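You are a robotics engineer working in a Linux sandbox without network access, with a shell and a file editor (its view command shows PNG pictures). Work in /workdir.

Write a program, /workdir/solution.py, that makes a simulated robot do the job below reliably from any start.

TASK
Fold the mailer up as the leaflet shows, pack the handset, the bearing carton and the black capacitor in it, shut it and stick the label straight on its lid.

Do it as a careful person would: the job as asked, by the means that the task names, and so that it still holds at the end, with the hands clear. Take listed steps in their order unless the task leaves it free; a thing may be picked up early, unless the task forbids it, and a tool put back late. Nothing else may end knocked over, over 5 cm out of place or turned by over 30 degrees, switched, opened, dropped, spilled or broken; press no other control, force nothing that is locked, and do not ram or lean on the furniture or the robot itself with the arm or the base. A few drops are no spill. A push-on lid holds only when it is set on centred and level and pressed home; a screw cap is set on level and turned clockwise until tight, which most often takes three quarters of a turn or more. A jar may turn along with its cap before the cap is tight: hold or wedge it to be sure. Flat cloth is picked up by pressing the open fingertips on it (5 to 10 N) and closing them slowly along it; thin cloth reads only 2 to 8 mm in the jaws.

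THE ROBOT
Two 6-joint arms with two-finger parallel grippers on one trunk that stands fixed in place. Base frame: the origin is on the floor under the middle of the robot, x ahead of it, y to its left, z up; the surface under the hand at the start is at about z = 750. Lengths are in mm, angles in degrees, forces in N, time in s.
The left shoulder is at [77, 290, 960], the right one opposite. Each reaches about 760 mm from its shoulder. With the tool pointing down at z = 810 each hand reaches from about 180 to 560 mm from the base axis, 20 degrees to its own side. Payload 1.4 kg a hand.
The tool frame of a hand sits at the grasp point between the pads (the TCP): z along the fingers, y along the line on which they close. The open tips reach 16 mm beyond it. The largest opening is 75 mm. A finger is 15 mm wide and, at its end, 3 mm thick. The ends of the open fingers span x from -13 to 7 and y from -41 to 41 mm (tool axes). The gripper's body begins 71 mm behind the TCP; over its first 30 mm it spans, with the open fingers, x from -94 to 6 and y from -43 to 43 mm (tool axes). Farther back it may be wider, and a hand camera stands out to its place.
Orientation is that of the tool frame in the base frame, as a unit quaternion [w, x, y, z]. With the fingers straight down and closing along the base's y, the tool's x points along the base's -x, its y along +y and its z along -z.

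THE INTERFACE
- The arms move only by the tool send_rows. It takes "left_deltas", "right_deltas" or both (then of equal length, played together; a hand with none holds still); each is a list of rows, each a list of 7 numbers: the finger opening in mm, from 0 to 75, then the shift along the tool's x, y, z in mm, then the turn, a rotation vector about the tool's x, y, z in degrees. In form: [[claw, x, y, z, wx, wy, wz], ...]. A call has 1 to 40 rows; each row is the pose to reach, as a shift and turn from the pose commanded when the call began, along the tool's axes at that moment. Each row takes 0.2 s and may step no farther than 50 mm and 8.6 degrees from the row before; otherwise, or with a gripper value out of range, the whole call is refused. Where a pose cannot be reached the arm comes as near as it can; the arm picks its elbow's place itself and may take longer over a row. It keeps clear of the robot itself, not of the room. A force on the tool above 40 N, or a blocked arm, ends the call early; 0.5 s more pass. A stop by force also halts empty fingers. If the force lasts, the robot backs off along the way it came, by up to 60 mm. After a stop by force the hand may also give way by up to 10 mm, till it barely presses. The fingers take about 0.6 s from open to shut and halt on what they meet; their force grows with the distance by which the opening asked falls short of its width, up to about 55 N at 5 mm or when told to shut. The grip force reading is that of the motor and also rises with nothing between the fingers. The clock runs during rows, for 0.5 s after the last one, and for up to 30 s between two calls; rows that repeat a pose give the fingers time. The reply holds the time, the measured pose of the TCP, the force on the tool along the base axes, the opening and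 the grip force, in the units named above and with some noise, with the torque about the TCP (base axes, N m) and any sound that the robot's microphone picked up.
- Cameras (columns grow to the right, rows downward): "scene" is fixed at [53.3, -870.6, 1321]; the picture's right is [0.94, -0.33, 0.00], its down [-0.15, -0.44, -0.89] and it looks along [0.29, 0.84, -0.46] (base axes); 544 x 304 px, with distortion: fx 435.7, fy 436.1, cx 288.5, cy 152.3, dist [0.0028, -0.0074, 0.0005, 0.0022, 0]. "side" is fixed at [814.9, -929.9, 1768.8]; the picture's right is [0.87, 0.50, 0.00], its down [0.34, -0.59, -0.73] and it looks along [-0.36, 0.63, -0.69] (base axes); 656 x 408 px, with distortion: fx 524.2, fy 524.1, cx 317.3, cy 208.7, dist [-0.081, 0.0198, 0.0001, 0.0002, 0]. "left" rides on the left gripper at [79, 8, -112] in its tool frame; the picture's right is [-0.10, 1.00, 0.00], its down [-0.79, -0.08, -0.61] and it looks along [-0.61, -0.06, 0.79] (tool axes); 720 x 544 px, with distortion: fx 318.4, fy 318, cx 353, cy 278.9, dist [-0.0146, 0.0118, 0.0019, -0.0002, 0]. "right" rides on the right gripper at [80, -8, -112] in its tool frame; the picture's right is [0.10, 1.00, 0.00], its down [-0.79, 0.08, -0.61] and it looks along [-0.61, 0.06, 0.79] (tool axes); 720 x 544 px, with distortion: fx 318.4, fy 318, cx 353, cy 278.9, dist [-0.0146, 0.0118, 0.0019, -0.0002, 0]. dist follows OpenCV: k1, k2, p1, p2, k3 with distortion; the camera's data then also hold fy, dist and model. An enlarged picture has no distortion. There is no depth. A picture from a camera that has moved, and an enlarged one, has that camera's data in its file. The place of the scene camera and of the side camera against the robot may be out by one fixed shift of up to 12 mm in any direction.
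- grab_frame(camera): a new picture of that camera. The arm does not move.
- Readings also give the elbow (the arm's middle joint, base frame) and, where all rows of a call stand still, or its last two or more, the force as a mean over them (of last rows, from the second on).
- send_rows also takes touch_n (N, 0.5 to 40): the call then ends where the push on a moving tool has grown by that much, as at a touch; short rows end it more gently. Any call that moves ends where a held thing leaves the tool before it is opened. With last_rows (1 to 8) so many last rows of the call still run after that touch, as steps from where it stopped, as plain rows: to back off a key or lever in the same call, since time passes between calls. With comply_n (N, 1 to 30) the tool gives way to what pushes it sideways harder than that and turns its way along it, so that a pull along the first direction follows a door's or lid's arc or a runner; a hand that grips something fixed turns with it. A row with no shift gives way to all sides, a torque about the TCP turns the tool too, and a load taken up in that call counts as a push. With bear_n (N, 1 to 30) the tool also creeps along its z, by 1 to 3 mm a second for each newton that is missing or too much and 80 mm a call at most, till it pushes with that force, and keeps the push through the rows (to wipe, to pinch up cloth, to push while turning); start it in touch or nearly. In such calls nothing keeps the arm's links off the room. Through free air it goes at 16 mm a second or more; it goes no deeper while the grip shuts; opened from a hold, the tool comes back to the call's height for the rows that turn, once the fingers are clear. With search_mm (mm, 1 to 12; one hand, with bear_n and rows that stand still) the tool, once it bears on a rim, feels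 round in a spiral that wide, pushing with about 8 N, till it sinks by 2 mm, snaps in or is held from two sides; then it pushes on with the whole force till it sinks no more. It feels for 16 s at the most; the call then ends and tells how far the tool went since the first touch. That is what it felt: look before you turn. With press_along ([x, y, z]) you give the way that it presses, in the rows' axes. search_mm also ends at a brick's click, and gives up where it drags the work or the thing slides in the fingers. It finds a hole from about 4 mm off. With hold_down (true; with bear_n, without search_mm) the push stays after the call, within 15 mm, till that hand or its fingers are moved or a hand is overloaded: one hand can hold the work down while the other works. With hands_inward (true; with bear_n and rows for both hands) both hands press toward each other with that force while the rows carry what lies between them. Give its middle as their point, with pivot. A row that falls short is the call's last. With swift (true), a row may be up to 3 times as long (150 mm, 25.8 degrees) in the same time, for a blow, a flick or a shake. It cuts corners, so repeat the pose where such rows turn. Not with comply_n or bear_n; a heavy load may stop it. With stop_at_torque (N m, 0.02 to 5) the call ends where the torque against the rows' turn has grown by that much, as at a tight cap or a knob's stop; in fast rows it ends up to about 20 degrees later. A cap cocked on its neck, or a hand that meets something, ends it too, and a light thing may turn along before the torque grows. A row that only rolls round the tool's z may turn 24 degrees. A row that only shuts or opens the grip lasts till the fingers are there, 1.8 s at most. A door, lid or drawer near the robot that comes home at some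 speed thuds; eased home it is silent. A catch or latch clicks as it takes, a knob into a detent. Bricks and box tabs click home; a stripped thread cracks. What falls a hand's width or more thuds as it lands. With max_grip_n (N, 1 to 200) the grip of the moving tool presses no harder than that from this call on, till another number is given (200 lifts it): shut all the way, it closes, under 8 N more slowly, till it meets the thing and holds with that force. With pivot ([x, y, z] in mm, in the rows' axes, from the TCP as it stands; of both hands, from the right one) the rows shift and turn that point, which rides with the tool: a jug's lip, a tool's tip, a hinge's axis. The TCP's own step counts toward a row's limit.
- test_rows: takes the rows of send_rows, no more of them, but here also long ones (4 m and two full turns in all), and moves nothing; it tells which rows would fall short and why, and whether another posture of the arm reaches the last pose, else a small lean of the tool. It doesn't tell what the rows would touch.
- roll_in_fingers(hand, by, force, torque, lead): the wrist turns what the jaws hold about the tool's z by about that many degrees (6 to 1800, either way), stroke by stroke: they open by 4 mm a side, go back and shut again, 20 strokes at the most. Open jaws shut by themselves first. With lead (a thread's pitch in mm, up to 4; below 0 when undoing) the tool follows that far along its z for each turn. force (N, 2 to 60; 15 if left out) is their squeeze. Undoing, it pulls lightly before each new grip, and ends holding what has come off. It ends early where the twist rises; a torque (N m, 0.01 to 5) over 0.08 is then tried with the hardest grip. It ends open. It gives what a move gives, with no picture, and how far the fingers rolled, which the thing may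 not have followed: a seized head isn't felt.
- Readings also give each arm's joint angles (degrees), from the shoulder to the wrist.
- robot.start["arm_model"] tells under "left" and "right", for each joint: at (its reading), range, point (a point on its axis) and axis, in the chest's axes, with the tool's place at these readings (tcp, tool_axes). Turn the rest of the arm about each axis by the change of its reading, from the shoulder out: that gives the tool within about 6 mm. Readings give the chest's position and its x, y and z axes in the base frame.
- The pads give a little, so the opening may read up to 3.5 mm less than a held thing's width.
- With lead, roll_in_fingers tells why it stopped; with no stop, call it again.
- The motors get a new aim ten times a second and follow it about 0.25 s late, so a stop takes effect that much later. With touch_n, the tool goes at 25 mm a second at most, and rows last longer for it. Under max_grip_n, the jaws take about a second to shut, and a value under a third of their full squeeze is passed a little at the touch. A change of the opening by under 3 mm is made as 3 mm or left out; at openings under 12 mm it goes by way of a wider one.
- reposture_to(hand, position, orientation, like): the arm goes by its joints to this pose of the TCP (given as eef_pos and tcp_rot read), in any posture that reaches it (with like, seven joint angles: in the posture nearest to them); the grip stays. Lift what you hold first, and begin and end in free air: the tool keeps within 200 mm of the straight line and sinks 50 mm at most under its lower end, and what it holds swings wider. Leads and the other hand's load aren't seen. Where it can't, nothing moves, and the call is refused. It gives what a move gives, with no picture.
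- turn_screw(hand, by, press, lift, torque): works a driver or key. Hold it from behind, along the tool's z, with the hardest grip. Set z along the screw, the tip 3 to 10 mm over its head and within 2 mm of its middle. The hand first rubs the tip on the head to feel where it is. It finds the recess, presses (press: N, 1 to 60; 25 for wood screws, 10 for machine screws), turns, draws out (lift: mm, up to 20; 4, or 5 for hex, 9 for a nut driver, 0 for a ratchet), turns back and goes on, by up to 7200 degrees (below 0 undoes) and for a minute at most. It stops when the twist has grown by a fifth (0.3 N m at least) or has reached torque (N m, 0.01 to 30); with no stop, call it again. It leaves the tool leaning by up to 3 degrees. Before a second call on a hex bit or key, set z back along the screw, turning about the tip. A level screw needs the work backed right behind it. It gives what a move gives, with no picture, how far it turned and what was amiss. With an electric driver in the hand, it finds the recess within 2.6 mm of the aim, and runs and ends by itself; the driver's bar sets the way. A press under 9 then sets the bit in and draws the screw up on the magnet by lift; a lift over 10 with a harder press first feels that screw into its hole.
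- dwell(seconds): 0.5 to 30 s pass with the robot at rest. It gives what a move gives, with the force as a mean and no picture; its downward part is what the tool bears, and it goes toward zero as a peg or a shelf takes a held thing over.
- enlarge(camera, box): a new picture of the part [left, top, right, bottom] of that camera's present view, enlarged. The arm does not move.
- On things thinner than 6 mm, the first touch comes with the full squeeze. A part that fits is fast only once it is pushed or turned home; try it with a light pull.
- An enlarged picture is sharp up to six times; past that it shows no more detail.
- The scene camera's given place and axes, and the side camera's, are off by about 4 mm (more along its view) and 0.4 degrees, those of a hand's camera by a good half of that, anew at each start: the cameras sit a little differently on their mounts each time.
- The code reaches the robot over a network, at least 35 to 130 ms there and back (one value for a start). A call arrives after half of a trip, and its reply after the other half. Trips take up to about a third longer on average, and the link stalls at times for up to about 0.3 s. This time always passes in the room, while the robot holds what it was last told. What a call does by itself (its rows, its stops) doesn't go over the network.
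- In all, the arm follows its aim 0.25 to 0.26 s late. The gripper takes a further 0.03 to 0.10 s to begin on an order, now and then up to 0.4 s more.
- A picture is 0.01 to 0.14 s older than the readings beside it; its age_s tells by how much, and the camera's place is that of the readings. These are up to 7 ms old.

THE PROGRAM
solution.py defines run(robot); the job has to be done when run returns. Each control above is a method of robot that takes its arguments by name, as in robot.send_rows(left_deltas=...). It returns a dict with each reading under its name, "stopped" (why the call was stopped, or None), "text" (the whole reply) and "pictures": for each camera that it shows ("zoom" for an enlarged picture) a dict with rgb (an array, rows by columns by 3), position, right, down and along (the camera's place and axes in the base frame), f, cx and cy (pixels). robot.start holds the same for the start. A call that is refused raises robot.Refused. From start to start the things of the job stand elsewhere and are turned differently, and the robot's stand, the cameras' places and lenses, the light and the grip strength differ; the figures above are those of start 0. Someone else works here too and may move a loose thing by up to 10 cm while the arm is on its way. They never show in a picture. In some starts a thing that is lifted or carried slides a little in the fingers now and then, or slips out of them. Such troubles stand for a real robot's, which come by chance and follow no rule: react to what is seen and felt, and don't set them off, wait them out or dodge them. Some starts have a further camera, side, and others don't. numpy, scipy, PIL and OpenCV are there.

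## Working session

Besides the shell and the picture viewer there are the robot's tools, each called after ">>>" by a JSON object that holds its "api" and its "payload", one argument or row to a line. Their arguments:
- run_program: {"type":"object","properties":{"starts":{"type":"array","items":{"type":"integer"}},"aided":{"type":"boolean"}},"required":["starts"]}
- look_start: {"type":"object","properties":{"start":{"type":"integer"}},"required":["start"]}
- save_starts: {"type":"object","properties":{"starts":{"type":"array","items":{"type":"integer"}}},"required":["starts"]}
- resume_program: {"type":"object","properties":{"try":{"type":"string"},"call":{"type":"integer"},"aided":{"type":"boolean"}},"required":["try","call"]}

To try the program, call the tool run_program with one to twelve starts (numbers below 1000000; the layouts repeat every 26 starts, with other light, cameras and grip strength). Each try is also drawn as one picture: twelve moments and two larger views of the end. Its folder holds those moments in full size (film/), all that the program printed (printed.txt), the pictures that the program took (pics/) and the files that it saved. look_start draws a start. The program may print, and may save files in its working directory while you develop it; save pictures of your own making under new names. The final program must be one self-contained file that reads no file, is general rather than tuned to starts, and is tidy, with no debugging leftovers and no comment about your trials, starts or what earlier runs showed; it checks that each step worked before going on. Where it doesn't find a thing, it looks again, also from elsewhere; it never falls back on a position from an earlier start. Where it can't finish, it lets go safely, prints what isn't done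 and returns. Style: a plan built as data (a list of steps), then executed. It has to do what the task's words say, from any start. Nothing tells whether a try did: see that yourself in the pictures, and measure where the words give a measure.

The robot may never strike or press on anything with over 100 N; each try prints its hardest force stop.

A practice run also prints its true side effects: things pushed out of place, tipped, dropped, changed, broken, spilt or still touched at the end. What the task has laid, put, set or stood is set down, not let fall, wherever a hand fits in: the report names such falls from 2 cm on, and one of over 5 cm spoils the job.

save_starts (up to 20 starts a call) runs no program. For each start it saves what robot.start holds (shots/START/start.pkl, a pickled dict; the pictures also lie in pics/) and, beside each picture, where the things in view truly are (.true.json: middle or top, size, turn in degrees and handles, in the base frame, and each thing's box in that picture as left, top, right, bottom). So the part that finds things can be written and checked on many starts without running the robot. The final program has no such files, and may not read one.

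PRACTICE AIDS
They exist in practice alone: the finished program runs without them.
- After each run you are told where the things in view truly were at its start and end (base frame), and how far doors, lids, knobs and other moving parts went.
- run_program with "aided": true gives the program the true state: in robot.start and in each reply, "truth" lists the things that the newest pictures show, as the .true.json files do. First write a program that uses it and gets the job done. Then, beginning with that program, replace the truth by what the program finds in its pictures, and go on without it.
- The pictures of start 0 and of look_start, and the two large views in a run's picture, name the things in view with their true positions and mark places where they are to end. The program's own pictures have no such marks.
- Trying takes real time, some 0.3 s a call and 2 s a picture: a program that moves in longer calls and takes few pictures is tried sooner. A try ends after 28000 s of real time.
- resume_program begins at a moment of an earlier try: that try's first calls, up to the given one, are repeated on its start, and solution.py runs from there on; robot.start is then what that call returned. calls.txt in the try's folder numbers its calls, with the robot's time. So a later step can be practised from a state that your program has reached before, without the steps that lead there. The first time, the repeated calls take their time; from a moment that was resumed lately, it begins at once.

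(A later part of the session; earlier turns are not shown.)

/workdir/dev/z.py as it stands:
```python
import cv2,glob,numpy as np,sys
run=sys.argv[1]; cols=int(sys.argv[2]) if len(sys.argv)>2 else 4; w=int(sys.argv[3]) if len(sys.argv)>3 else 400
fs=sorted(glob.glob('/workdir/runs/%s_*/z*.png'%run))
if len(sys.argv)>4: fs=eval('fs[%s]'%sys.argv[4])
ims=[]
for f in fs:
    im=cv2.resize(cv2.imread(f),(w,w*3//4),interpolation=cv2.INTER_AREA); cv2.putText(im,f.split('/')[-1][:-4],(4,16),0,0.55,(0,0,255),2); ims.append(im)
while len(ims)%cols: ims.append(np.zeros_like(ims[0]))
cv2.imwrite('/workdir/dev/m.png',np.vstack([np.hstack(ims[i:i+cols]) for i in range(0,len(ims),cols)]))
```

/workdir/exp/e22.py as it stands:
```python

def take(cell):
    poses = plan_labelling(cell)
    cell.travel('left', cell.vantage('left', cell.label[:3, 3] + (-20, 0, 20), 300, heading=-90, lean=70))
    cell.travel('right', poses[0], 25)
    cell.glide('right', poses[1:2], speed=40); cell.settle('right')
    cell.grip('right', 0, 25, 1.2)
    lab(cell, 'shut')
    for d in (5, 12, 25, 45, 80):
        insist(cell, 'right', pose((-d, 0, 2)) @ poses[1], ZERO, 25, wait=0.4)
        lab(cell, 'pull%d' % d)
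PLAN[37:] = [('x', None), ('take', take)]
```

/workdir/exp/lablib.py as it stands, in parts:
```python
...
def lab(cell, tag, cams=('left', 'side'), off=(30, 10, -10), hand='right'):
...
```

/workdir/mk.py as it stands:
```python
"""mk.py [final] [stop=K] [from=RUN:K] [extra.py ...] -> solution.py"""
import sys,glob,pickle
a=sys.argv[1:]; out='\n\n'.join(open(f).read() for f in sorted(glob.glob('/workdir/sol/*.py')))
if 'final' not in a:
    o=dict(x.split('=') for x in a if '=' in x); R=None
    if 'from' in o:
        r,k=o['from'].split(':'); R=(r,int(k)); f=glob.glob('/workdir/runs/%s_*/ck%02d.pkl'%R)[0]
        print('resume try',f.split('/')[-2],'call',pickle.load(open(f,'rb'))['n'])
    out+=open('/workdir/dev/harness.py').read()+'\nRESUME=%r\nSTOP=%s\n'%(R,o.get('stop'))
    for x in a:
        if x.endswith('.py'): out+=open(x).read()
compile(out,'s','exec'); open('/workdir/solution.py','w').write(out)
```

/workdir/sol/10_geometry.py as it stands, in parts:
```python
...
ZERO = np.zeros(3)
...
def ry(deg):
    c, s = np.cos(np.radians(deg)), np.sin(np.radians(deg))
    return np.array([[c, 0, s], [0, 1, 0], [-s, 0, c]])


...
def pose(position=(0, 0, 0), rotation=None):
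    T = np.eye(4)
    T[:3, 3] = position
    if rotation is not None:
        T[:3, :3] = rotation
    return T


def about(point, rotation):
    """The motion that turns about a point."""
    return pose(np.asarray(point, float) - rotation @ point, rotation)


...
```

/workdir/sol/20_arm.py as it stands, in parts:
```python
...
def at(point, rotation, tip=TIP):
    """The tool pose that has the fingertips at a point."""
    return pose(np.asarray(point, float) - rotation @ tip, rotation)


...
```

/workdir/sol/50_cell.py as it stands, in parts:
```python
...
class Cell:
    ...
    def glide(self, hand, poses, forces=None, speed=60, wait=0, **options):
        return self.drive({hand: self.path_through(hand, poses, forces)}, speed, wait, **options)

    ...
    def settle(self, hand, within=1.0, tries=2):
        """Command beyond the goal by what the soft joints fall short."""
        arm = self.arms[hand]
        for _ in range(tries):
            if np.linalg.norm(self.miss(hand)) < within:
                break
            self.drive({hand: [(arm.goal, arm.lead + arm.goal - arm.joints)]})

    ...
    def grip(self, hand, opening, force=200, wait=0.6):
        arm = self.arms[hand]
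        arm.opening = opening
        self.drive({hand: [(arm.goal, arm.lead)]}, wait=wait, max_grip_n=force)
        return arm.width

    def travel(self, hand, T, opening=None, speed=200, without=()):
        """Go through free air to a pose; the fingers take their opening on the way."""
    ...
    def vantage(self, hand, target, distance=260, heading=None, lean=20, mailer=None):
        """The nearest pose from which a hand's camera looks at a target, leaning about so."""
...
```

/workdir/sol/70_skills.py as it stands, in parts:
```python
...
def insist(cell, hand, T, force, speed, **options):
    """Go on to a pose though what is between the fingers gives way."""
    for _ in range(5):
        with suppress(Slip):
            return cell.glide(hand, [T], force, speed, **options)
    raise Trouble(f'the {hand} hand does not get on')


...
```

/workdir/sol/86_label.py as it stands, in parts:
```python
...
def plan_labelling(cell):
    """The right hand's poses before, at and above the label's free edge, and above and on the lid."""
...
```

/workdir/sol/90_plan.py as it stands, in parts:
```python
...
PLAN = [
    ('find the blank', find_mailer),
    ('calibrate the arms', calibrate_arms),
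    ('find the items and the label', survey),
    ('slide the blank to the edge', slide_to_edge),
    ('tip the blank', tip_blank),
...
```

>>> {"api": "resume_program", "payload": {
  "try": "049_start4",
  "call": 895,
  "aided": true
}}

```text
start 4: the program ran to its end; ended at 872 s after 7 calls; force stops 0; side effects: none; picture: runs/050_start4/film.png
truly, at the start (base frame, mm): mailer middle [437.0, 10.0, 763.0], turned -90.0 degrees; handset middle [420.0, 396.0, 770.0], turned -44.0 degrees; mailer inside top [441.0, 10.0, 764.0], turned -90.0 degrees; bearing carton middle [320.0, 214.0, 770.0], turned 106.0 degrees; black capacitor middle [486.0, 304.0, 771.0], turned -36.0 degrees; label middle [477.0, -310.0, 837.0], turned -90.0 degrees; mailer right front ear middle [352.0, -98.0, 763.0], turned to -0.0 degrees (shut 90.0, open 0.0); mailer front wall middle [350.0, 10.0, 763.0], turned to 0.0 degrees (shut 90.0, open 0.0); mailer left front ear middle [352.0, 118.0, 763.0], turned to -0.0 degrees (shut 90.0, open 0.0); mailer left inner wall middle [437.0, 193.0, 763.0], turned to -0.0 degrees (shut 90.0, open 0.0); mailer left wall top middle [437.0, 160.0, 763.0], turned to -0.0 degrees (shut 90.0, open 0.0); mailer left outer wall middle [437.0, 127.0, 763.0], turned to 0.0 degrees (shut 90.0, open 0.0); mailer right outer wall middle [437.0, -107.0, 763.0], turned to 0.0 degrees (shut 90.0, open 0.0); mailer right wall top middle [437.0, -140.0, 763.0], turned to -0.0 degrees (shut 90.0, open 0.0); mailer right inner wall middle [437.0, -173.0, 763.0], turned to -0.0 degrees (shut 90.0, open 0.0); mailer left back ear middle [522.0, 118.0, 763.0], turned to 0.0 degrees (shut 90.0, open 0.0)
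truly, at the end (base frame, mm): label middle [477.0, -310.0, 837.0], turned -90.0 degrees; label feeder middle [510.0, -310.0, 799.0], turned -90.0 degrees; mailer right wall top middle [429.0, -6.0, 825.0], turned to 87.7 degrees (shut 90.0, open 0.0); mailer right outer wall middle [430.0, -8.0, 794.0], turned to 89.6 degrees (shut 90.0, open 0.0); mailer right lid wing middle [427.0, 1.0, 799.0], turned to 91.8 degrees (shut 90.0, open 0.0); packing board middle [519.0, 10.0, 756.0], turned -90.0 degrees; mailer lid middle [410.0, 76.0, 823.0], turned to 91.3 degrees (shut 90.0, open 0.0); mailer front wall middle [356.0, 63.0, 794.0], turned to 89.4 degrees (shut 90.0, open 0.0); mailer back wall middle [465.0, 88.0, 794.0], turned to 91.2 degrees (shut 90.0, open 0.0); mailer left wall top middle [392.0, 158.0, 825.0], turned to 81.9 degrees (shut 90.0, open 0.0); mailer left inner wall middle [393.0, 155.0, 795.0], turned to 97.3 degrees (shut 90.0, open 0.0); mailer left outer wall middle [391.0, 160.0, 794.0], turned to 89.6 degrees (shut 90.0, open 0.0)
truly, parts that move: mailer right front ear turns from 90 (shut) to 0 (open) degrees: -0 at the start, -0 to 89.5 on the way, 89.5 at the end; mailer front wall turns from 90 (shut) to 0 (open) degrees: 0 at the start, 0 to 89.4 on the way, 89.4 at the end; mailer left front ear turns from 90 (shut) to 0 (open) degrees: -0 at the start, -0 to -0 on the way, -0 at the end; mailer left inner wall turns from 90 (shut) to 0 (open) degrees: -0 at the start, -0 to 97.3 on the way, 97.3 at the end; mailer left wall top turns from 90 (shut) to 0 (open) degrees: -0 at the start, -0 to 81.9 on the way, 81.9 at the end; mailer left outer wall turns from 90 (shut) to 0 (open) degrees: 0 at the start, 0 to 89.6 on the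 way, 89.6 at the end; mailer right outer wall turns from 90 (shut) to 0 (open) degrees: 0 at the start, 0 to 89.6 on the way, 89.6 at the end; mailer right wall top turns from 90 (shut) to 0 (open) degrees: -0 at the start, -0 to 87.7 on the way, 87.7 at the end
== 38 take (call 895)
FAILED Trouble('a move is out of reach: right hand would fall short: row 1, 2, 3, 4, 5, 6, 7, 8, 9, 10, 11, 12, 13, 14, 15, 16, 17, 18, 19, 20, 21, 22 (row 1: the arm would meet the other arm; short by 16.0 mm and 2.0 degrees; another posture of the arm reaches the last pose)')
  File "solution.py", line 2305, in take
    ~~~~~~~~~~~^^^^^^^^^^^^^^^^^^^^^^^
    self.drive({hand: [(q, np.zeros(6)) for q in path]}, speed)
  File "solution.py", line 1012, in drive

   [902 t871 fail] M [403.9  73.9 762.4] yaw 13.0 front 89/89 back 91/91 lid 92/91 tuck 90/? LW 94/? RW 92/92
```

```bash
cd /workdir && python3 - <<'E'
s=open('exp/e22.py').read()
s=s.replace("""    cell.travel('left', cell.vantage('left', cell.label[:3, 3] + (-20, 0, 20), 300, heading=-90, lean=70))
    cell.travel('right', poses[0], 25)
""","""    cell.travel('right', poses[0], 25)
    cell.travel('left', cell.vantage('left', cell.label[:3, 3] + (-20, 0, 20), 330, heading=-90, lean=70))
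""")
open('exp/e22.py','w').write(s)
E
python3 mk.py from=049:38 exp/lablib.py exp/e22.py
```

```text
resume try 049_start4 call 895
```

>>> {"api": "resume_program", "payload": {
  "try": "049_start4",
  "call": 895,
  "aided": true
}}

```text
start 4: the program ran to its end; ended at 897 s after 36 calls; force stops 0; side effects: post label is still touched; picture: runs/051_start4/film.png
truly, at the start (base frame, mm): mailer middle [437.0, 10.0, 763.0], turned -90.0 degrees; handset middle [420.0, 396.0, 770.0], turned -44.0 degrees; mailer inside top [441.0, 10.0, 764.0], turned -90.0 degrees; bearing carton middle [320.0, 214.0, 770.0], turned 106.0 degrees; black capacitor middle [486.0, 304.0, 771.0], turned -36.0 degrees; label middle [477.0, -310.0, 837.0], turned -90.0 degrees; mailer right front ear middle [352.0, -98.0, 763.0], turned to -0.0 degrees (shut 90.0, open 0.0); mailer front wall middle [350.0, 10.0, 763.0], turned to 0.0 degrees (shut 90.0, open 0.0); mailer left front ear middle [352.0, 118.0, 763.0], turned to -0.0 degrees (shut 90.0, open 0.0); mailer left inner wall middle [437.0, 193.0, 763.0], turned to -0.0 degrees (shut 90.0, open 0.0); mailer left wall top middle [437.0, 160.0, 763.0], turned to -0.0 degrees (shut 90.0, open 0.0); mailer left outer wall middle [437.0, 127.0, 763.0], turned to 0.0 degrees (shut 90.0, open 0.0); mailer right outer wall middle [437.0, -107.0, 763.0], turned to 0.0 degrees (shut 90.0, open 0.0); mailer right wall top middle [437.0, -140.0, 763.0], turned to -0.0 degrees (shut 90.0, open 0.0); mailer right inner wall middle [437.0, -173.0, 763.0], turned to -0.0 degrees (shut 90.0, open 0.0); mailer left back ear middle [522.0, 118.0, 763.0], turned to 0.0 degrees (shut 90.0, open 0.0)
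truly, at the end (base frame, mm): label middle [414.0, -323.0, 844.0], turned -93.0 degrees; label feeder middle [446.0, -324.0, 799.0], turned -93.0 degrees; mailer right wall top middle [429.0, -6.0, 825.0], turned to 87.7 degrees (shut 90.0, open 0.0); mailer right outer wall middle [430.0, -8.0, 794.0], turned to 89.6 degrees (shut 90.0, open 0.0); mailer lid middle [410.0, 76.0, 823.0], turned to 91.3 degrees (shut 90.0, open 0.0); mailer front wall middle [356.0, 63.0, 794.0], turned to 89.4 degrees (shut 90.0, open 0.0); packing board middle [519.0, 10.0, 756.0], turned -90.0 degrees; mailer back wall middle [465.0, 88.0, 794.0], turned to 91.2 degrees (shut 90.0, open 0.0); mailer left wall top middle [392.0, 158.0, 825.0], turned to 81.9 degrees (shut 90.0, open 0.0); mailer left inner wall middle [393.0, 155.0, 795.0], turned to 97.3 degrees (shut 90.0, open 0.0); new armature middle [569.0, -710.0, 828.0], turned -90.0 degrees; wooden armature block middle [569.0, -710.0, 762.0], turned -90.0 degrees
truly, parts that move: mailer right front ear turns from 90 (shut) to 0 (open) degrees: -0 at the start, -0 to -0 on the way, -0 at the end; mailer front wall turns from 90 (shut) to 0 (open) degrees: 0 at the start, 0 to 89.4 on the way, 89.4 at the end; mailer left front ear turns from 90 (shut) to 0 (open) degrees: -0 at the start, -0 to -0 on the way, -0 at the end; mailer left inner wall turns from 90 (shut) to 0 (open) degrees: -0 at the start, -0 to 97.3 on the way, 97.3 at the end; mailer left wall top turns from 90 (shut) to 0 (open) degrees: -0 at the start, -0 to 81.9 on the way, 81.9 at the end; mailer left outer wall turns from 90 (shut) to 0 (open) degrees: 0 at the start, 0 to 89.6 on the way, 89.6 at the end; mailer right outer wall turns from 90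 (shut) to 0 (open) degrees: 0 at the start, 0 to 89.6 on the way, 89.6 at the end; mailer right wall top turns from 90 (shut) to 0 (open) degrees: -0 at the start, -0 to 87.7 on the way, 87.7 at the end
== 38 take (call 895)
  shut     label [ 470.7 -312.1  843. ] y-90 t0 [836.0, 851.0]| feeder [ 503.7 -312.1  799. ] y-90 t0 [762.0, 837.0]| tip [ 436.6 -314.3  843.9] miss [-2.6  0.6 -6.9] [ 0.4 -1.8  2.7] 1.7
  pull5    label [ 470.7 -312.1  844. ] y-90 t0 [836.0, 851.0]| feeder [ 503.7 -312.1  799. ] y-90 t0 [762.0, 837.0]| tip [ 435.9 -316.3  844.2] miss [-7.   2.6 -5.2] [ 8.2  1.1 -3. ] 2.2
  pull12   label [ 468.7 -313.1  844. ] y-90 t0 [836.0, 852.0]| feeder [ 501.7 -313.1  799. ] y-91 t0 [762.0, 837.0]| tip [ 433.2 -316.9  843.9] miss [-11.3   3.2  -5. ] [10.9  1.8 -3.4] 2.4
  pull25   label [ 457.7 -316.   844. ] y-91 t0 [836.0, 852.0]| feeder [ 489.7 -316.1  799. ] y-91 t0 [762.0, 837.0]| tip [ 421.9 -319.2  843.9] miss [-13.    5.5  -4.9] [11.   2.1 -2.2] 2.6
  pull45   label [ 440.7 -319.   844. ] y-92 t0 [836.0, 852.0]| feeder [ 472.7 -320.1  799. ] y-92 t0 [762.0, 837.0]| tip [ 404.4 -322.8  843.6] miss [-15.5   9.1  -4.7] [10.8  3.3 -3.3] 3.1
  pull80   label [ 407.7 -325.   844. ] y-93 t0 [836.0, 852.0]| feeder [ 439.7 -326.   799. ] y-93 t0 [762.0, 837.0]| tip [ 369.7 -327.1  842.3] miss [-15.7  13.4  -3.3] [11.3  0.9 -2.5] 3.4
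   [931 t897 real 59 cpu 1] M [403.9  73.9 762.4] yaw 13.0 front 89/89 back 91/91 lid 92/91 tuck 90/? LW 94/? RW 92/92
```

```bash
cd /workdir && python3 dev/z.py 051 4 400 0:8
```

```text
(no output)
```

View /workdir/dev/m.png

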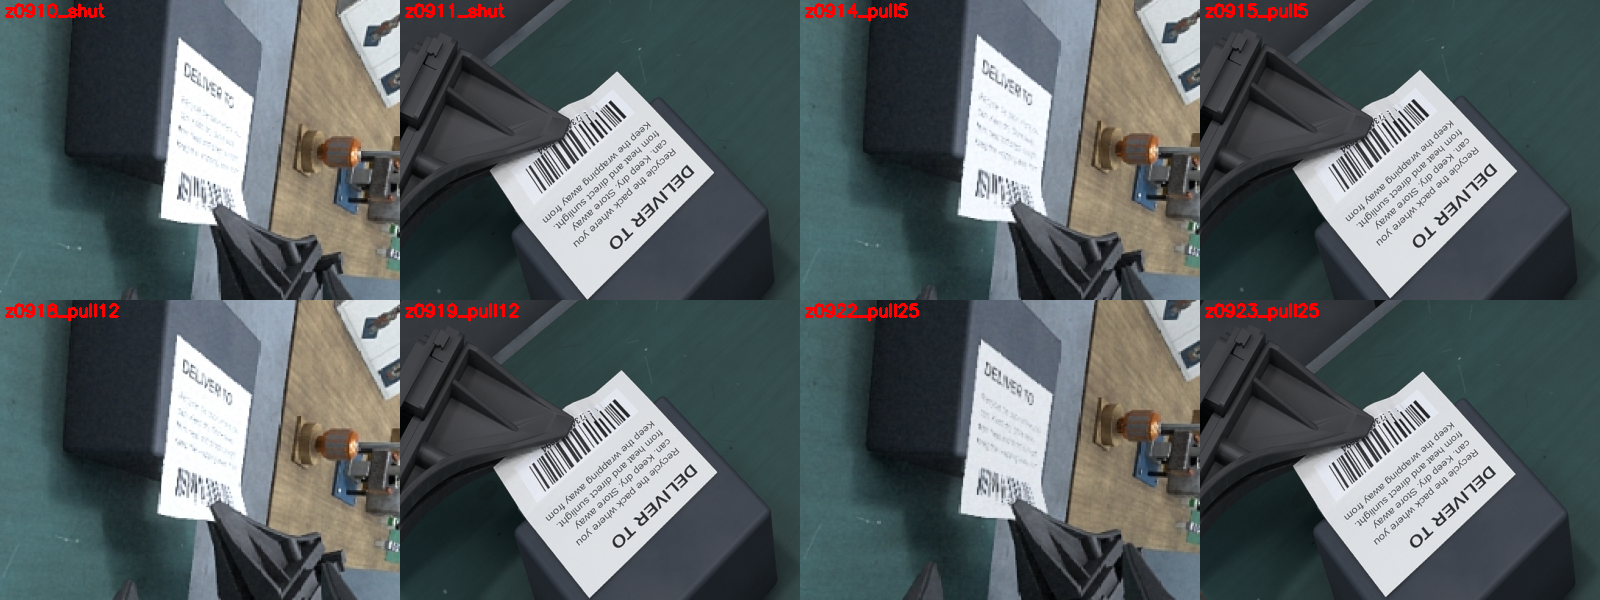

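```bash
cd /workdir && cat > exp/e22.py <<'E'

def take(cell):
    poses = plan_labelling(cell)
    cell.travel('right', poses[0], 25)
    cell.travel('left', cell.vantage('left', cell.label[:3, 3] + (-20, 0, 20), 330, heading=-90, lean=70))
    cell.glide('right', poses[1:2], speed=40); cell.settle('right')
    cell.grip('right', 0, 25, 1.2)
    L = cell.label[:3, 3]; R = poses[1][:3, :3]
    for x, z, p in ((-33, 15, 15), (-22, 24, 30), (-10, 27, 45), (2, 30, 55), (15, 38, 60), (35, 50, 60), (60, 65, 60), (90, 85, 60)):
        insist(cell, 'right', at(L + (x, 0, z), ry(p) @ R), ZERO, 25, wait=0.4)
        lab(cell, 'p%d_%d' % (x, z), off=(15, 0, -10))
PLAN[37:] = [('x', None), ('take', take)]
E
python3 mk.py from=049:38 exp/lablib.py exp/e22.py
```

```text
resume try 049_start4 call 895
```

>>> {"api": "resume_program", "payload": {
  "try": "049_start4",
  "call": 895,
  "aided": true
}}

```text
start 4: the program ran to its end; ended at 909 s after 46 calls; force stops 0; side effects: post label is still touched; picture: runs/052_start4/film.png
truly, at the start (base frame, mm): mailer middle [437.0, 10.0, 763.0], turned -90.0 degrees; handset middle [420.0, 396.0, 770.0], turned -44.0 degrees; mailer inside top [441.0, 10.0, 764.0], turned -90.0 degrees; bearing carton middle [320.0, 214.0, 770.0], turned 106.0 degrees; black capacitor middle [486.0, 304.0, 771.0], turned -36.0 degrees; label middle [477.0, -310.0, 837.0], turned -90.0 degrees; mailer right front ear middle [352.0, -98.0, 763.0], turned to -0.0 degrees (shut 90.0, open 0.0); mailer front wall middle [350.0, 10.0, 763.0], turned to 0.0 degrees (shut 90.0, open 0.0); mailer left front ear middle [352.0, 118.0, 763.0], turned to -0.0 degrees (shut 90.0, open 0.0); mailer left inner wall middle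 [437.0, 193.0, 763.0], turned to -0.0 degrees (shut 90.0, open 0.0); mailer left wall top middle [437.0, 160.0, 763.0], turned to -0.0 degrees (shut 90.0, open 0.0); mailer left outer wall middle [437.0, 127.0, 763.0], turned to 0.0 degrees (shut 90.0, open 0.0); mailer right outer wall middle [437.0, -107.0, 763.0], turned to 0.0 degrees (shut 90.0, open 0.0); mailer right wall top middle [437.0, -140.0, 763.0], turned to -0.0 degrees (shut 90.0, open 0.0); mailer right inner wall middle [437.0, -173.0, 763.0], turned to -0.0 degrees (shut 90.0, open 0.0); mailer left back ear middle [522.0, 118.0, 763.0], turned to 0.0 degrees (shut 90.0, open 0.0)
truly, at the end (base frame, mm): label middle [576.0, -312.0, 838.0], turned -80.0 degrees; label feeder middle [510.0, -310.0, 799.0], turned -90.0 degrees; mailer right wall top middle [429.0, -6.0, 825.0], turned to 87.7 degrees (shut 90.0, open 0.0); mailer right outer wall middle [430.0, -8.0, 794.0], turned to 89.6 degrees (shut 90.0, open 0.0); mailer lid middle [410.0, 76.0, 823.0], turned to 91.3 degrees (shut 90.0, open 0.0); mailer front wall middle [356.0, 63.0, 794.0], turned to 89.4 degrees (shut 90.0, open 0.0); packing board middle [520.0, 10.0, 756.0], turned -90.0 degrees; mailer back wall middle [465.0, 88.0, 794.0], turned to 91.2 degrees (shut 90.0, open 0.0); mailer left wall top middle [392.0, 158.0, 825.0], turned to 81.9 degrees (shut 90.0, open 0.0); mailer left inner wall middle [393.0, 155.0, 795.0], turned to 97.3 degrees (shut 90.0, open 0.0); new armature middle [569.0, -710.0, 828.0], turned -90.0 degrees; wooden armature block middle [569.0, -710.0, 762.0], turned -90.0 degrees
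truly, parts that move: mailer right front ear turns from 90 (shut) to 0 (open) degrees: -0 at the start, -0 to -0 on the way, -0 at the end; mailer front wall turns from 90 (shut) to 0 (open) degrees: 0 at the start, 0 to 89.4 on the way, 89.4 at the end; mailer left front ear turns from 90 (shut) to 0 (open) degrees: -0 at the start, -0 to -0 on the way, -0 at the end; mailer left inner wall turns from 90 (shut) to 0 (open) degrees: -0 at the start, -0 to 97.3 on the way, 97.3 at the end; mailer left wall top turns from 90 (shut) to 0 (open) degrees: -0 at the start, -0 to 81.9 on the way, 81.9 at the end; mailer left outer wall turns from 90 (shut) to 0 (open) degrees: 0 at the start, 0 to 89.6 on the way, 89.6 at the end; mailer right outer wall turns from 90 (shut) to 0 (open) degrees: 0 at the start, 0 to 89.6 on the way, 89.6 at the end; mailer right wall top turns from 90 (shut) to 0 (open) degrees: -0 at the start, -0 to 87.7 on the way, 87.7 at the end
== 38 take (call 895)
  p-33_15  label [ 470.7 -312.1  848. ] y-90 t0 [836.0, 859.0]| feeder [ 503.7 -312.1  799. ] y-90 t0 [762.0, 837.0]| tip [ 438.2 -313.6  850.5] miss [ 0.7 -0.3  1.4] [ 2.1  1.2 -3.3] 1.9
  p-22_24  label [ 470.7 -312.1  851. ] y-90 t0 [836.0, 866.0]| feeder [ 503.7 -312.1  799. ] y-90 t0 [762.0, 837.0]| tip [ 442.2 -313.   855.7] miss [ 7.7 -1.   5.3] [-2.1  0.3  0. ] 1.9
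  p-10_27  label [ 470.7 -312.1  853. ] y-90 t0 [836.0, 870.0]| feeder [ 503.7 -312.1  799. ] y-90 t0 [762.0, 837.0]| tip [ 447.8 -312.6  859.1] miss [14.1 -1.3  4.8] [-4.5 -0.4  1. ] 1.9
  p2_30    label [ 490.7 -311.1  856. ] y-81 t7 [837.0, 874.0]| feeder [ 503.7 -312.1  799. ] y-90 t0 [762.0, 837.0]| tip [ 469.6 -316.5  864.2] miss [4.3 2.5 2.8] [-2.3  1.  -0.3] 0.2
  p15_38   label [ 505.7 -309.1  861. ] y-80 t24 [837.0, 885.0]| feeder [ 503.7 -312.1  799. ] y-90 t0 [762.0, 837.0]| tip [ 486.1 -314.7  875.4] miss [ 0.8  0.8 -0.4] [-2.8  0.3  0.2] 0.2
  p35_50   label [ 525.7 -309.1  865. ] y-80 t34 [834.0, 897.0]| feeder [ 503.7 -312.1  799. ] y-90 t0 [762.0, 837.0]| tip [ 506.6 -314.1  887.8] miss [ 0.4  0.1 -0.8] [-2.9  1.2 -0.6] 0.2
  p60_65   label [ 544.7 -311.1  867. ] y-80 t57 [822.0, 912.0]| feeder [ 503.7 -312.1  799. ] y-90 t0 [762.0, 837.0]| tip [ 531.7 -314.4  902.5] miss [ 0.2  0.4 -0.5] [-3.9  0.6 -0.2] 0.2
  p90_85   label [ 569.7 -314.1  838. ] y-80 t72 [790.0, 886.0]| feeder [ 503.7 -312.1  799. ] y-90 t0 [762.0, 837.0]| tip [ 562.2 -315.1  878.4] miss [-10.8   4.   39.6] [ 2.8 -1.2 -0.8] 0.2
   [941 t908 real 110 cpu 1] M [403.9  73.9 762.4] yaw 13.0 front 89/89 back 91/91 lid 92/91 tuck 90/? LW 94/? RW 92/92
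```

```bash
cd /workdir && python3 dev/z.py 052 4 400
```

```text
(no output)
```

View /workdir/dev/m.png

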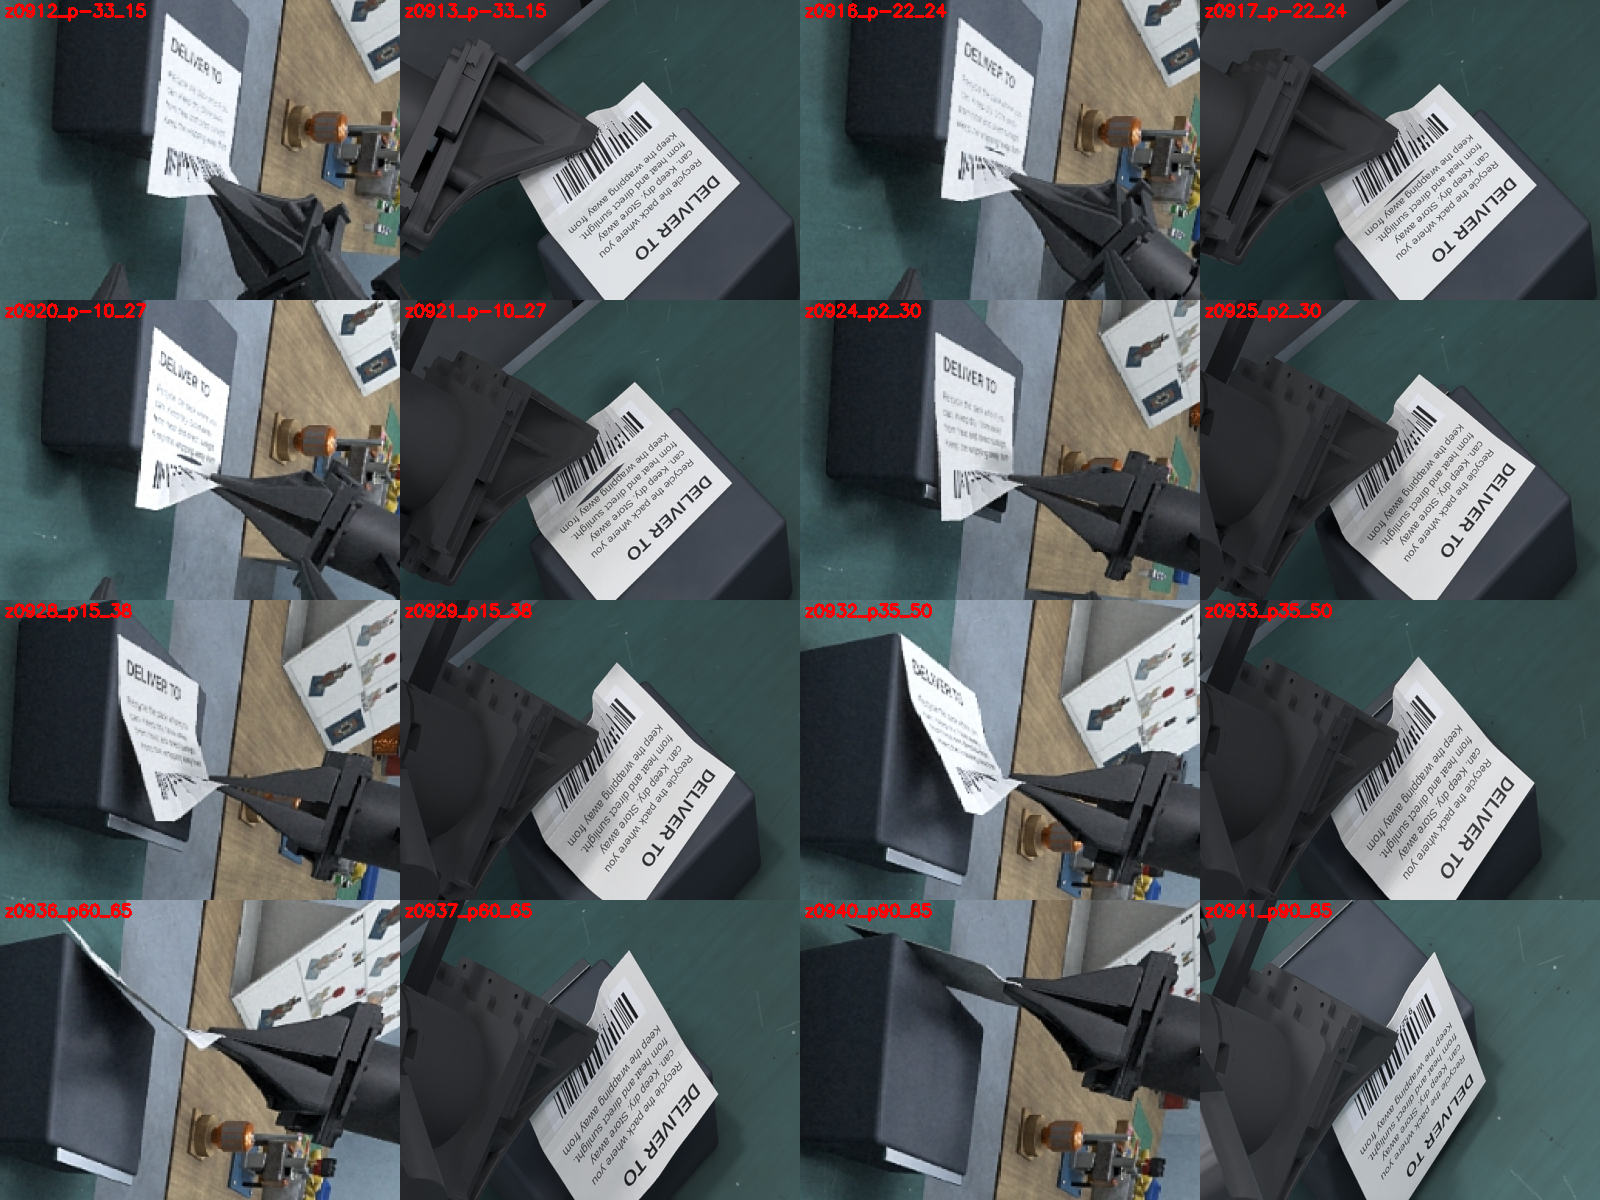

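```bash
cd /workdir && cat > exp/e22.py <<'E'

def take(cell):
    L = cell.label[:3, 3]; R = ry(35) @ [[0, 0, 1], [1, 0, 0], [0, 1, 0]]
    G = at(L + (-38, 0, 0), R)
    cell.travel('right', pose((-30, 0, 5)) @ G, 25)
    cell.travel('left', cell.vantage('left', cell.label[:3, 3] + (-20, 0, 20), 330, heading=-90, lean=70))
    cell.glide('right', [G], speed=40); cell.settle('right')
    lab(cell, 'around', ('left',), off=(15, 0, -10))
    cell.grip('right', 0, 25, 1.2)
    lab(cell, 'shut', ('left',), off=(15, 0, -10))
    for x, z, p in ((-34, 14, 0), (-28, 21, 0), (-22, 26, 0), (-15, 30, 0), (-8, 34, 0), (0, 38, 0), (0, 55, 0), (0, 100, 0), (0, 100, -15), (0, 100, -27)):
        insist(cell, 'right', at(L + (x, 0, z), ry(p) @ R), ZERO, 25, wait=0.4)
        lab(cell, 'p%d_%d' % (x, z), ('left',), off=(15 + z / 3, 0, -10))
    lab(cell, 'end', ('side', 'right'))
PLAN[37:] = [('x', None), ('take', take)]
E
python3 mk.py from=049:38 exp/lablib.py exp/e22.py
```

```text
resume try 049_start4 call 895
```

>>> {"api": "resume_program", "payload": {
  "try": "049_start4",
  "call": 895,
  "aided": true
}}

```text
start 4: the program ran to its end; ended at 906 s after 44 calls; force stops 0; side effects: post label is still touched; picture: runs/053_start4/film.png
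truly, at the start (base frame, mm): mailer middle [437.0, 10.0, 763.0], turned -90.0 degrees; handset middle [420.0, 396.0, 770.0], turned -44.0 degrees; mailer inside top [441.0, 10.0, 764.0], turned -90.0 degrees; bearing carton middle [320.0, 214.0, 770.0], turned 106.0 degrees; black capacitor middle [486.0, 304.0, 771.0], turned -36.0 degrees; label middle [477.0, -310.0, 837.0], turned -90.0 degrees; mailer right front ear middle [352.0, -98.0, 763.0], turned to -0.0 degrees (shut 90.0, open 0.0); mailer front wall middle [350.0, 10.0, 763.0], turned to 0.0 degrees (shut 90.0, open 0.0); mailer left front ear middle [352.0, 118.0, 763.0], turned to -0.0 degrees (shut 90.0, open 0.0); mailer left inner wall middle [437.0, 193.0, 763.0], turned to -0.0 degrees (shut 90.0, open 0.0); mailer left wall top middle [437.0, 160.0, 763.0], turned to -0.0 degrees (shut 90.0, open 0.0); mailer left outer wall middle [437.0, 127.0, 763.0], turned to 0.0 degrees (shut 90.0, open 0.0); mailer right outer wall middle [437.0, -107.0, 763.0], turned to 0.0 degrees (shut 90.0, open 0.0); mailer right wall top middle [437.0, -140.0, 763.0], turned to -0.0 degrees (shut 90.0, open 0.0); mailer right inner wall middle [437.0, -173.0, 763.0], turned to -0.0 degrees (shut 90.0, open 0.0); mailer left back ear middle [522.0, 118.0, 763.0], turned to 0.0 degrees (shut 90.0, open 0.0)
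truly, at the end (base frame, mm): label middle [477.0, -307.0, 854.0], turned -94.0 degrees; label feeder middle [505.0, -309.0, 807.0], turned -94.0 degrees; mailer right wall top middle [429.0, -6.0, 825.0], turned to 87.7 degrees (shut 90.0, open 0.0); mailer right outer wall middle [430.0, -8.0, 794.0], turned to 89.6 degrees (shut 90.0, open 0.0); mailer lid middle [410.0, 76.0, 823.0], turned to 91.3 degrees (shut 90.0, open 0.0); mailer front wall middle [356.0, 63.0, 794.0], turned to 89.4 degrees (shut 90.0, open 0.0); packing board middle [520.0, 10.0, 756.0], turned -90.0 degrees; mailer back wall middle [465.0, 88.0, 794.0], turned to 91.2 degrees (shut 90.0, open 0.0); mailer left wall top middle [392.0, 158.0, 825.0], turned to 81.9 degrees (shut 90.0, open 0.0); mailer left inner wall middle [393.0, 155.0, 795.0], turned to 97.3 degrees (shut 90.0, open 0.0); new armature middle [569.0, -710.0, 828.0], turned -90.0 degrees; wooden armature block middle [569.0, -710.0, 762.0], turned -90.0 degrees
truly, parts that move: mailer right front ear turns from 90 (shut) to 0 (open) degrees: -0 at the start, -0 to -0 on the way, -0 at the end; mailer front wall turns from 90 (shut) to 0 (open) degrees: 0 at the start, 0 to 89.4 on the way, 89.4 at the end; mailer left front ear turns from 90 (shut) to 0 (open) degrees: -0 at the start, -0 to -0 on the way, -0 at the end; mailer left inner wall turns from 90 (shut) to 0 (open) degrees: -0 at the start, -0 to 97.3 on the way, 97.3 at the end; mailer left wall top turns from 90 (shut) to 0 (open) degrees: -0 at the start, -0 to 81.9 on the way, 81.9 at the end; mailer left outer wall turns from 90 (shut) to 0 (open) degrees: 0 at the start, 0 to 89.6 on the way, 89.6 at the end; mailer right outer wall turns from 90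 (shut) to 0 (open) degrees: 0 at the start, 0 to 89.6 on the way, 89.6 at the end; mailer right wall top turns from 90 (shut) to 0 (open) degrees: -0 at the start, -0 to 87.7 on the way, 87.7 at the end
3.7 -312.1  799. ] y-90 t0 [762.0, 837.0]| tip [ 433.9 -314.   836.4] miss [0.  0.  0.5] [-1.4 -0.7  0.7] 25.0
  shut     label [ 470.7 -312.1  846. ] y-90 t0 [836.0, 856.0]| feeder [ 503.7 -312.1  799. ] y-90 t0 [762.0, 837.0]| tip [ 437.9 -313.5  848.2] miss [ -4.   -0.5 -11.3] [-8.  -0.3  5.7] 0.2
  p-34_14  label [ 470.7 -312.1  847. ] y-90 t0 [836.0, 857.0]| feeder [ 503.7 -312.1  799. ] y-90 t0 [762.0, 837.0]| tip [ 437.8 -313.4  850.4] miss [ 0.1 -0.6  0.6] [ 0.7  0.3 -2.9] 0.2
  p-28_21  label [ 470.7 -312.1  847. ] y-90 t0 [836.0, 858.0]| feeder [ 503.7 -312.1  799. ] y-90 t0 [762.0, 837.0]| tip [ 438.4 -312.9  850.9] miss [ 5.5 -1.   7. ] [-0.9  0.3 -2.5] 0.2
  p-22_26  label [ 470.7 -312.1  847. ] y-90 t0 [836.0, 858.0]| feeder [ 503.7 -312.1  799. ] y-90 t0 [762.0, 837.0]| tip [ 439.1 -312.7  851.4] miss [10.8 -1.3 11.5] [-5.5 -0.2  0.5] 0.2
  p-15_30  label [ 470.7 -312.1  847. ] y-90 t0 [836.0, 859.0]| feeder [ 503.7 -312.1  799. ] y-90 t0 [762.0, 837.0]| tip [ 439.8 -312.6  850.9] miss [17.1 -1.4 16. ] [-15.3  -1.    6.3] 0.5
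  p-8_34   label [ 471.7 -312.1  848. ] y-90 t0 [836.0, 859.0]| feeder [ 504.7 -312.1  799. ] y-90 t0 [762.0, 837.0]| tip [ 441.2 -312.5  850.6] miss [22.7 -1.5 20.3] [-17.1  -2.9   7. ] 0.5
  p0_38    label [ 471.7 -312.1  848. ] y-90 t0 [836.0, 860.0]| feeder [ 504.7 -312.1  799. ] y-90 t0 [762.0, 837.0]| tip [ 443.1 -312.   850.2] miss [28.8 -2.  24.7] [-18.1  -4.2   9.2] 0.5
  p0_55    label [ 471.7 -312.1  849. ] y-90 t0 [836.0, 861.0]| feeder [ 504.7 -312.1  799. ] y-90 t0 [762.0, 837.0]| tip [ 443.7 -311.6  852.4] miss [28.2 -2.4 39.5] [-1.7 -0.7 -6. ] 0.5
  p0_100   label [ 455.7 -313.   857. ] y-91 t6 [841.0, 874.0]| feeder [ 484.7 -313.1  805. ] y-91 t6 [762.0, 848.0]| tip [ 429.  -313.5  865.7] miss [42.9 -0.5 71.2] [  2.5   0.9 -15.6] 0.5
  p0_100   label [ 452.7 -310.   848. ] y-92 t0 [836.0, 859.0]| feeder [ 485.7 -312.1  799. ] y-92 t0 [762.0, 837.0]| tip [ 424.6 -310.   852.6] miss [47.3 -4.  84.3] [-7.   0.3 -3.4] 0.5
  p0_100   label [ 470.7 -309.1  854. ] y-94 t7 [842.0, 866.0]| feeder [ 498.7 -311.1  807. ] y-94 t7 [762.0, 852.0]| tip [ 440.9 -307.8  861.7] miss [31.1 -6.2 75.3] [-6.3 -0.4 -2.5] 0.5
  end      label [ 470.7 -309.1  854. ] y-94 t7 [842.0, 866.0]| feeder [ 498.7 -311.1  807. ] y-94 t7 [762.0, 852.0]| tip [ 440.9 -307.8  861.7] miss [31.1 -6.2 75.3] [-6.3 -0.4 -2.5] 0.5
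   [939 t906 real 91 cpu 1] M [403.9  73.9 762.4] yaw 13.0 front 89/89 back 91/91 lid 92/91 tuck 90/? LW 94/? RW 92/?
```

```bash
cd /workdir && python3 dev/z.py 053 4 400
```

```text
(no output)
```

View /workdir/dev/m.png

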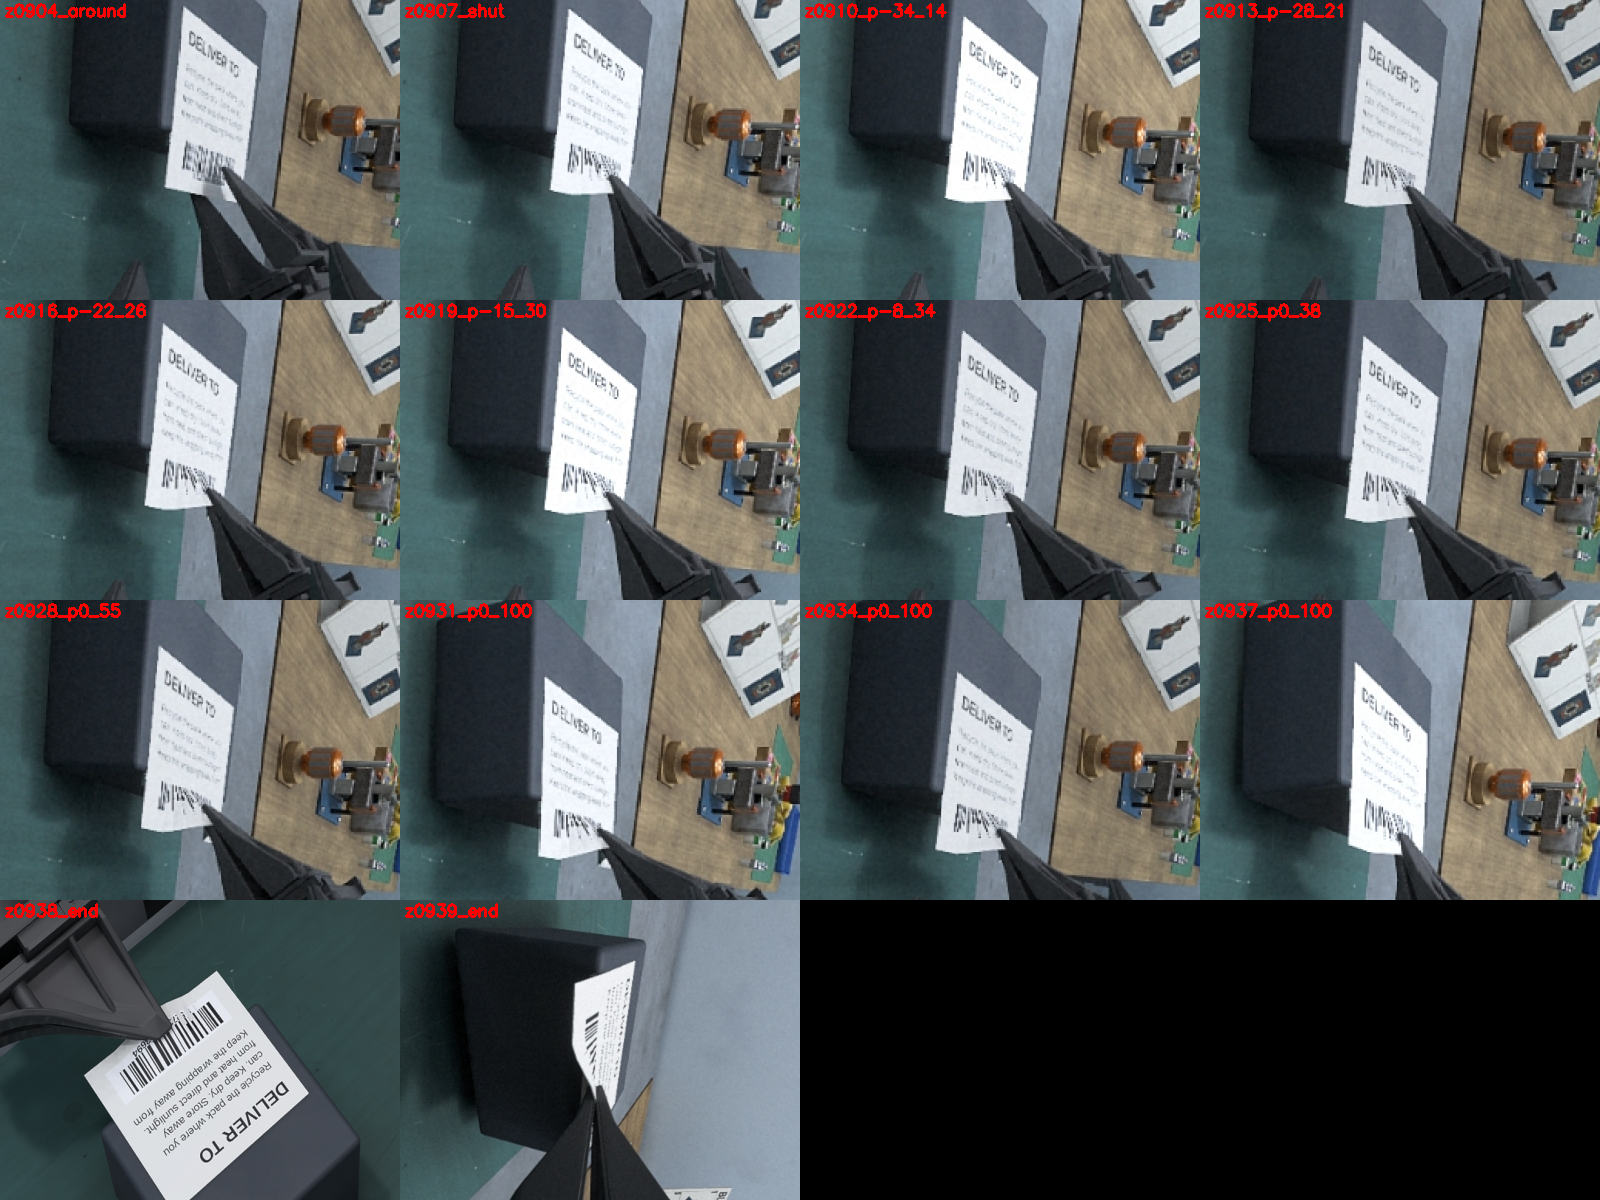

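```bash
cd /workdir && cat > exp/e22.py <<'E'

def grip_at(cell, pitch):
    return cell.label @ about((-16.7, 0, 0), ry(pitch)) @ at((-37, 0, 0), np.array([[0, 0, 1], [1, 0, 0], [0, 1, 0.]]))
def take(cell):
    L = cell.label[:3, 3]; R = ry(35) @ [[0, 0, 1], [1, 0, 0], [0, 1, 0]]
    G = at(L + (-38, 0, 0), R)
    cell.travel('right', pose((-30, 0, 5)) @ G, 25)
    cell.travel('left', cell.vantage('left', cell.label[:3, 3] + (-20, 0, 20), 330, heading=-90, lean=70))
    cell.glide('right', [G], speed=40); cell.settle('right')
    cell.grip('right', 0, 25, 1.2)
    for p in (35, 45, 55, 62, 69, 76, 83):
        insist(cell, 'right', grip_at(cell, p), ZERO, 25, wait=0.4)
        lab(cell, 'p%d' % p, ('left',), off=(15, 0, -10))
    insist(cell, 'right', at(L + (-25, 0, 60), ry(20) @ R), ZERO, 40, wait=0.4)
    lab(cell, 'up', ('left',), off=(35, 0, -20))
    for p in (0, -15, -27):
        insist(cell, 'right', at(L + (-25, 0, 100), ry(p) @ R), ZERO, 40, wait=0.4)
        lab(cell, 'h%d' % (35 + p), ('left',), off=(35, 0, -20))
    lab(cell, 'end', ('side', 'right'))
PLAN[37:] = [('x', None), ('take', take)]
E
python3 mk.py from=049:38 exp/lablib.py exp/e22.py
```

```text
resume try 049_start4 call 895
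```

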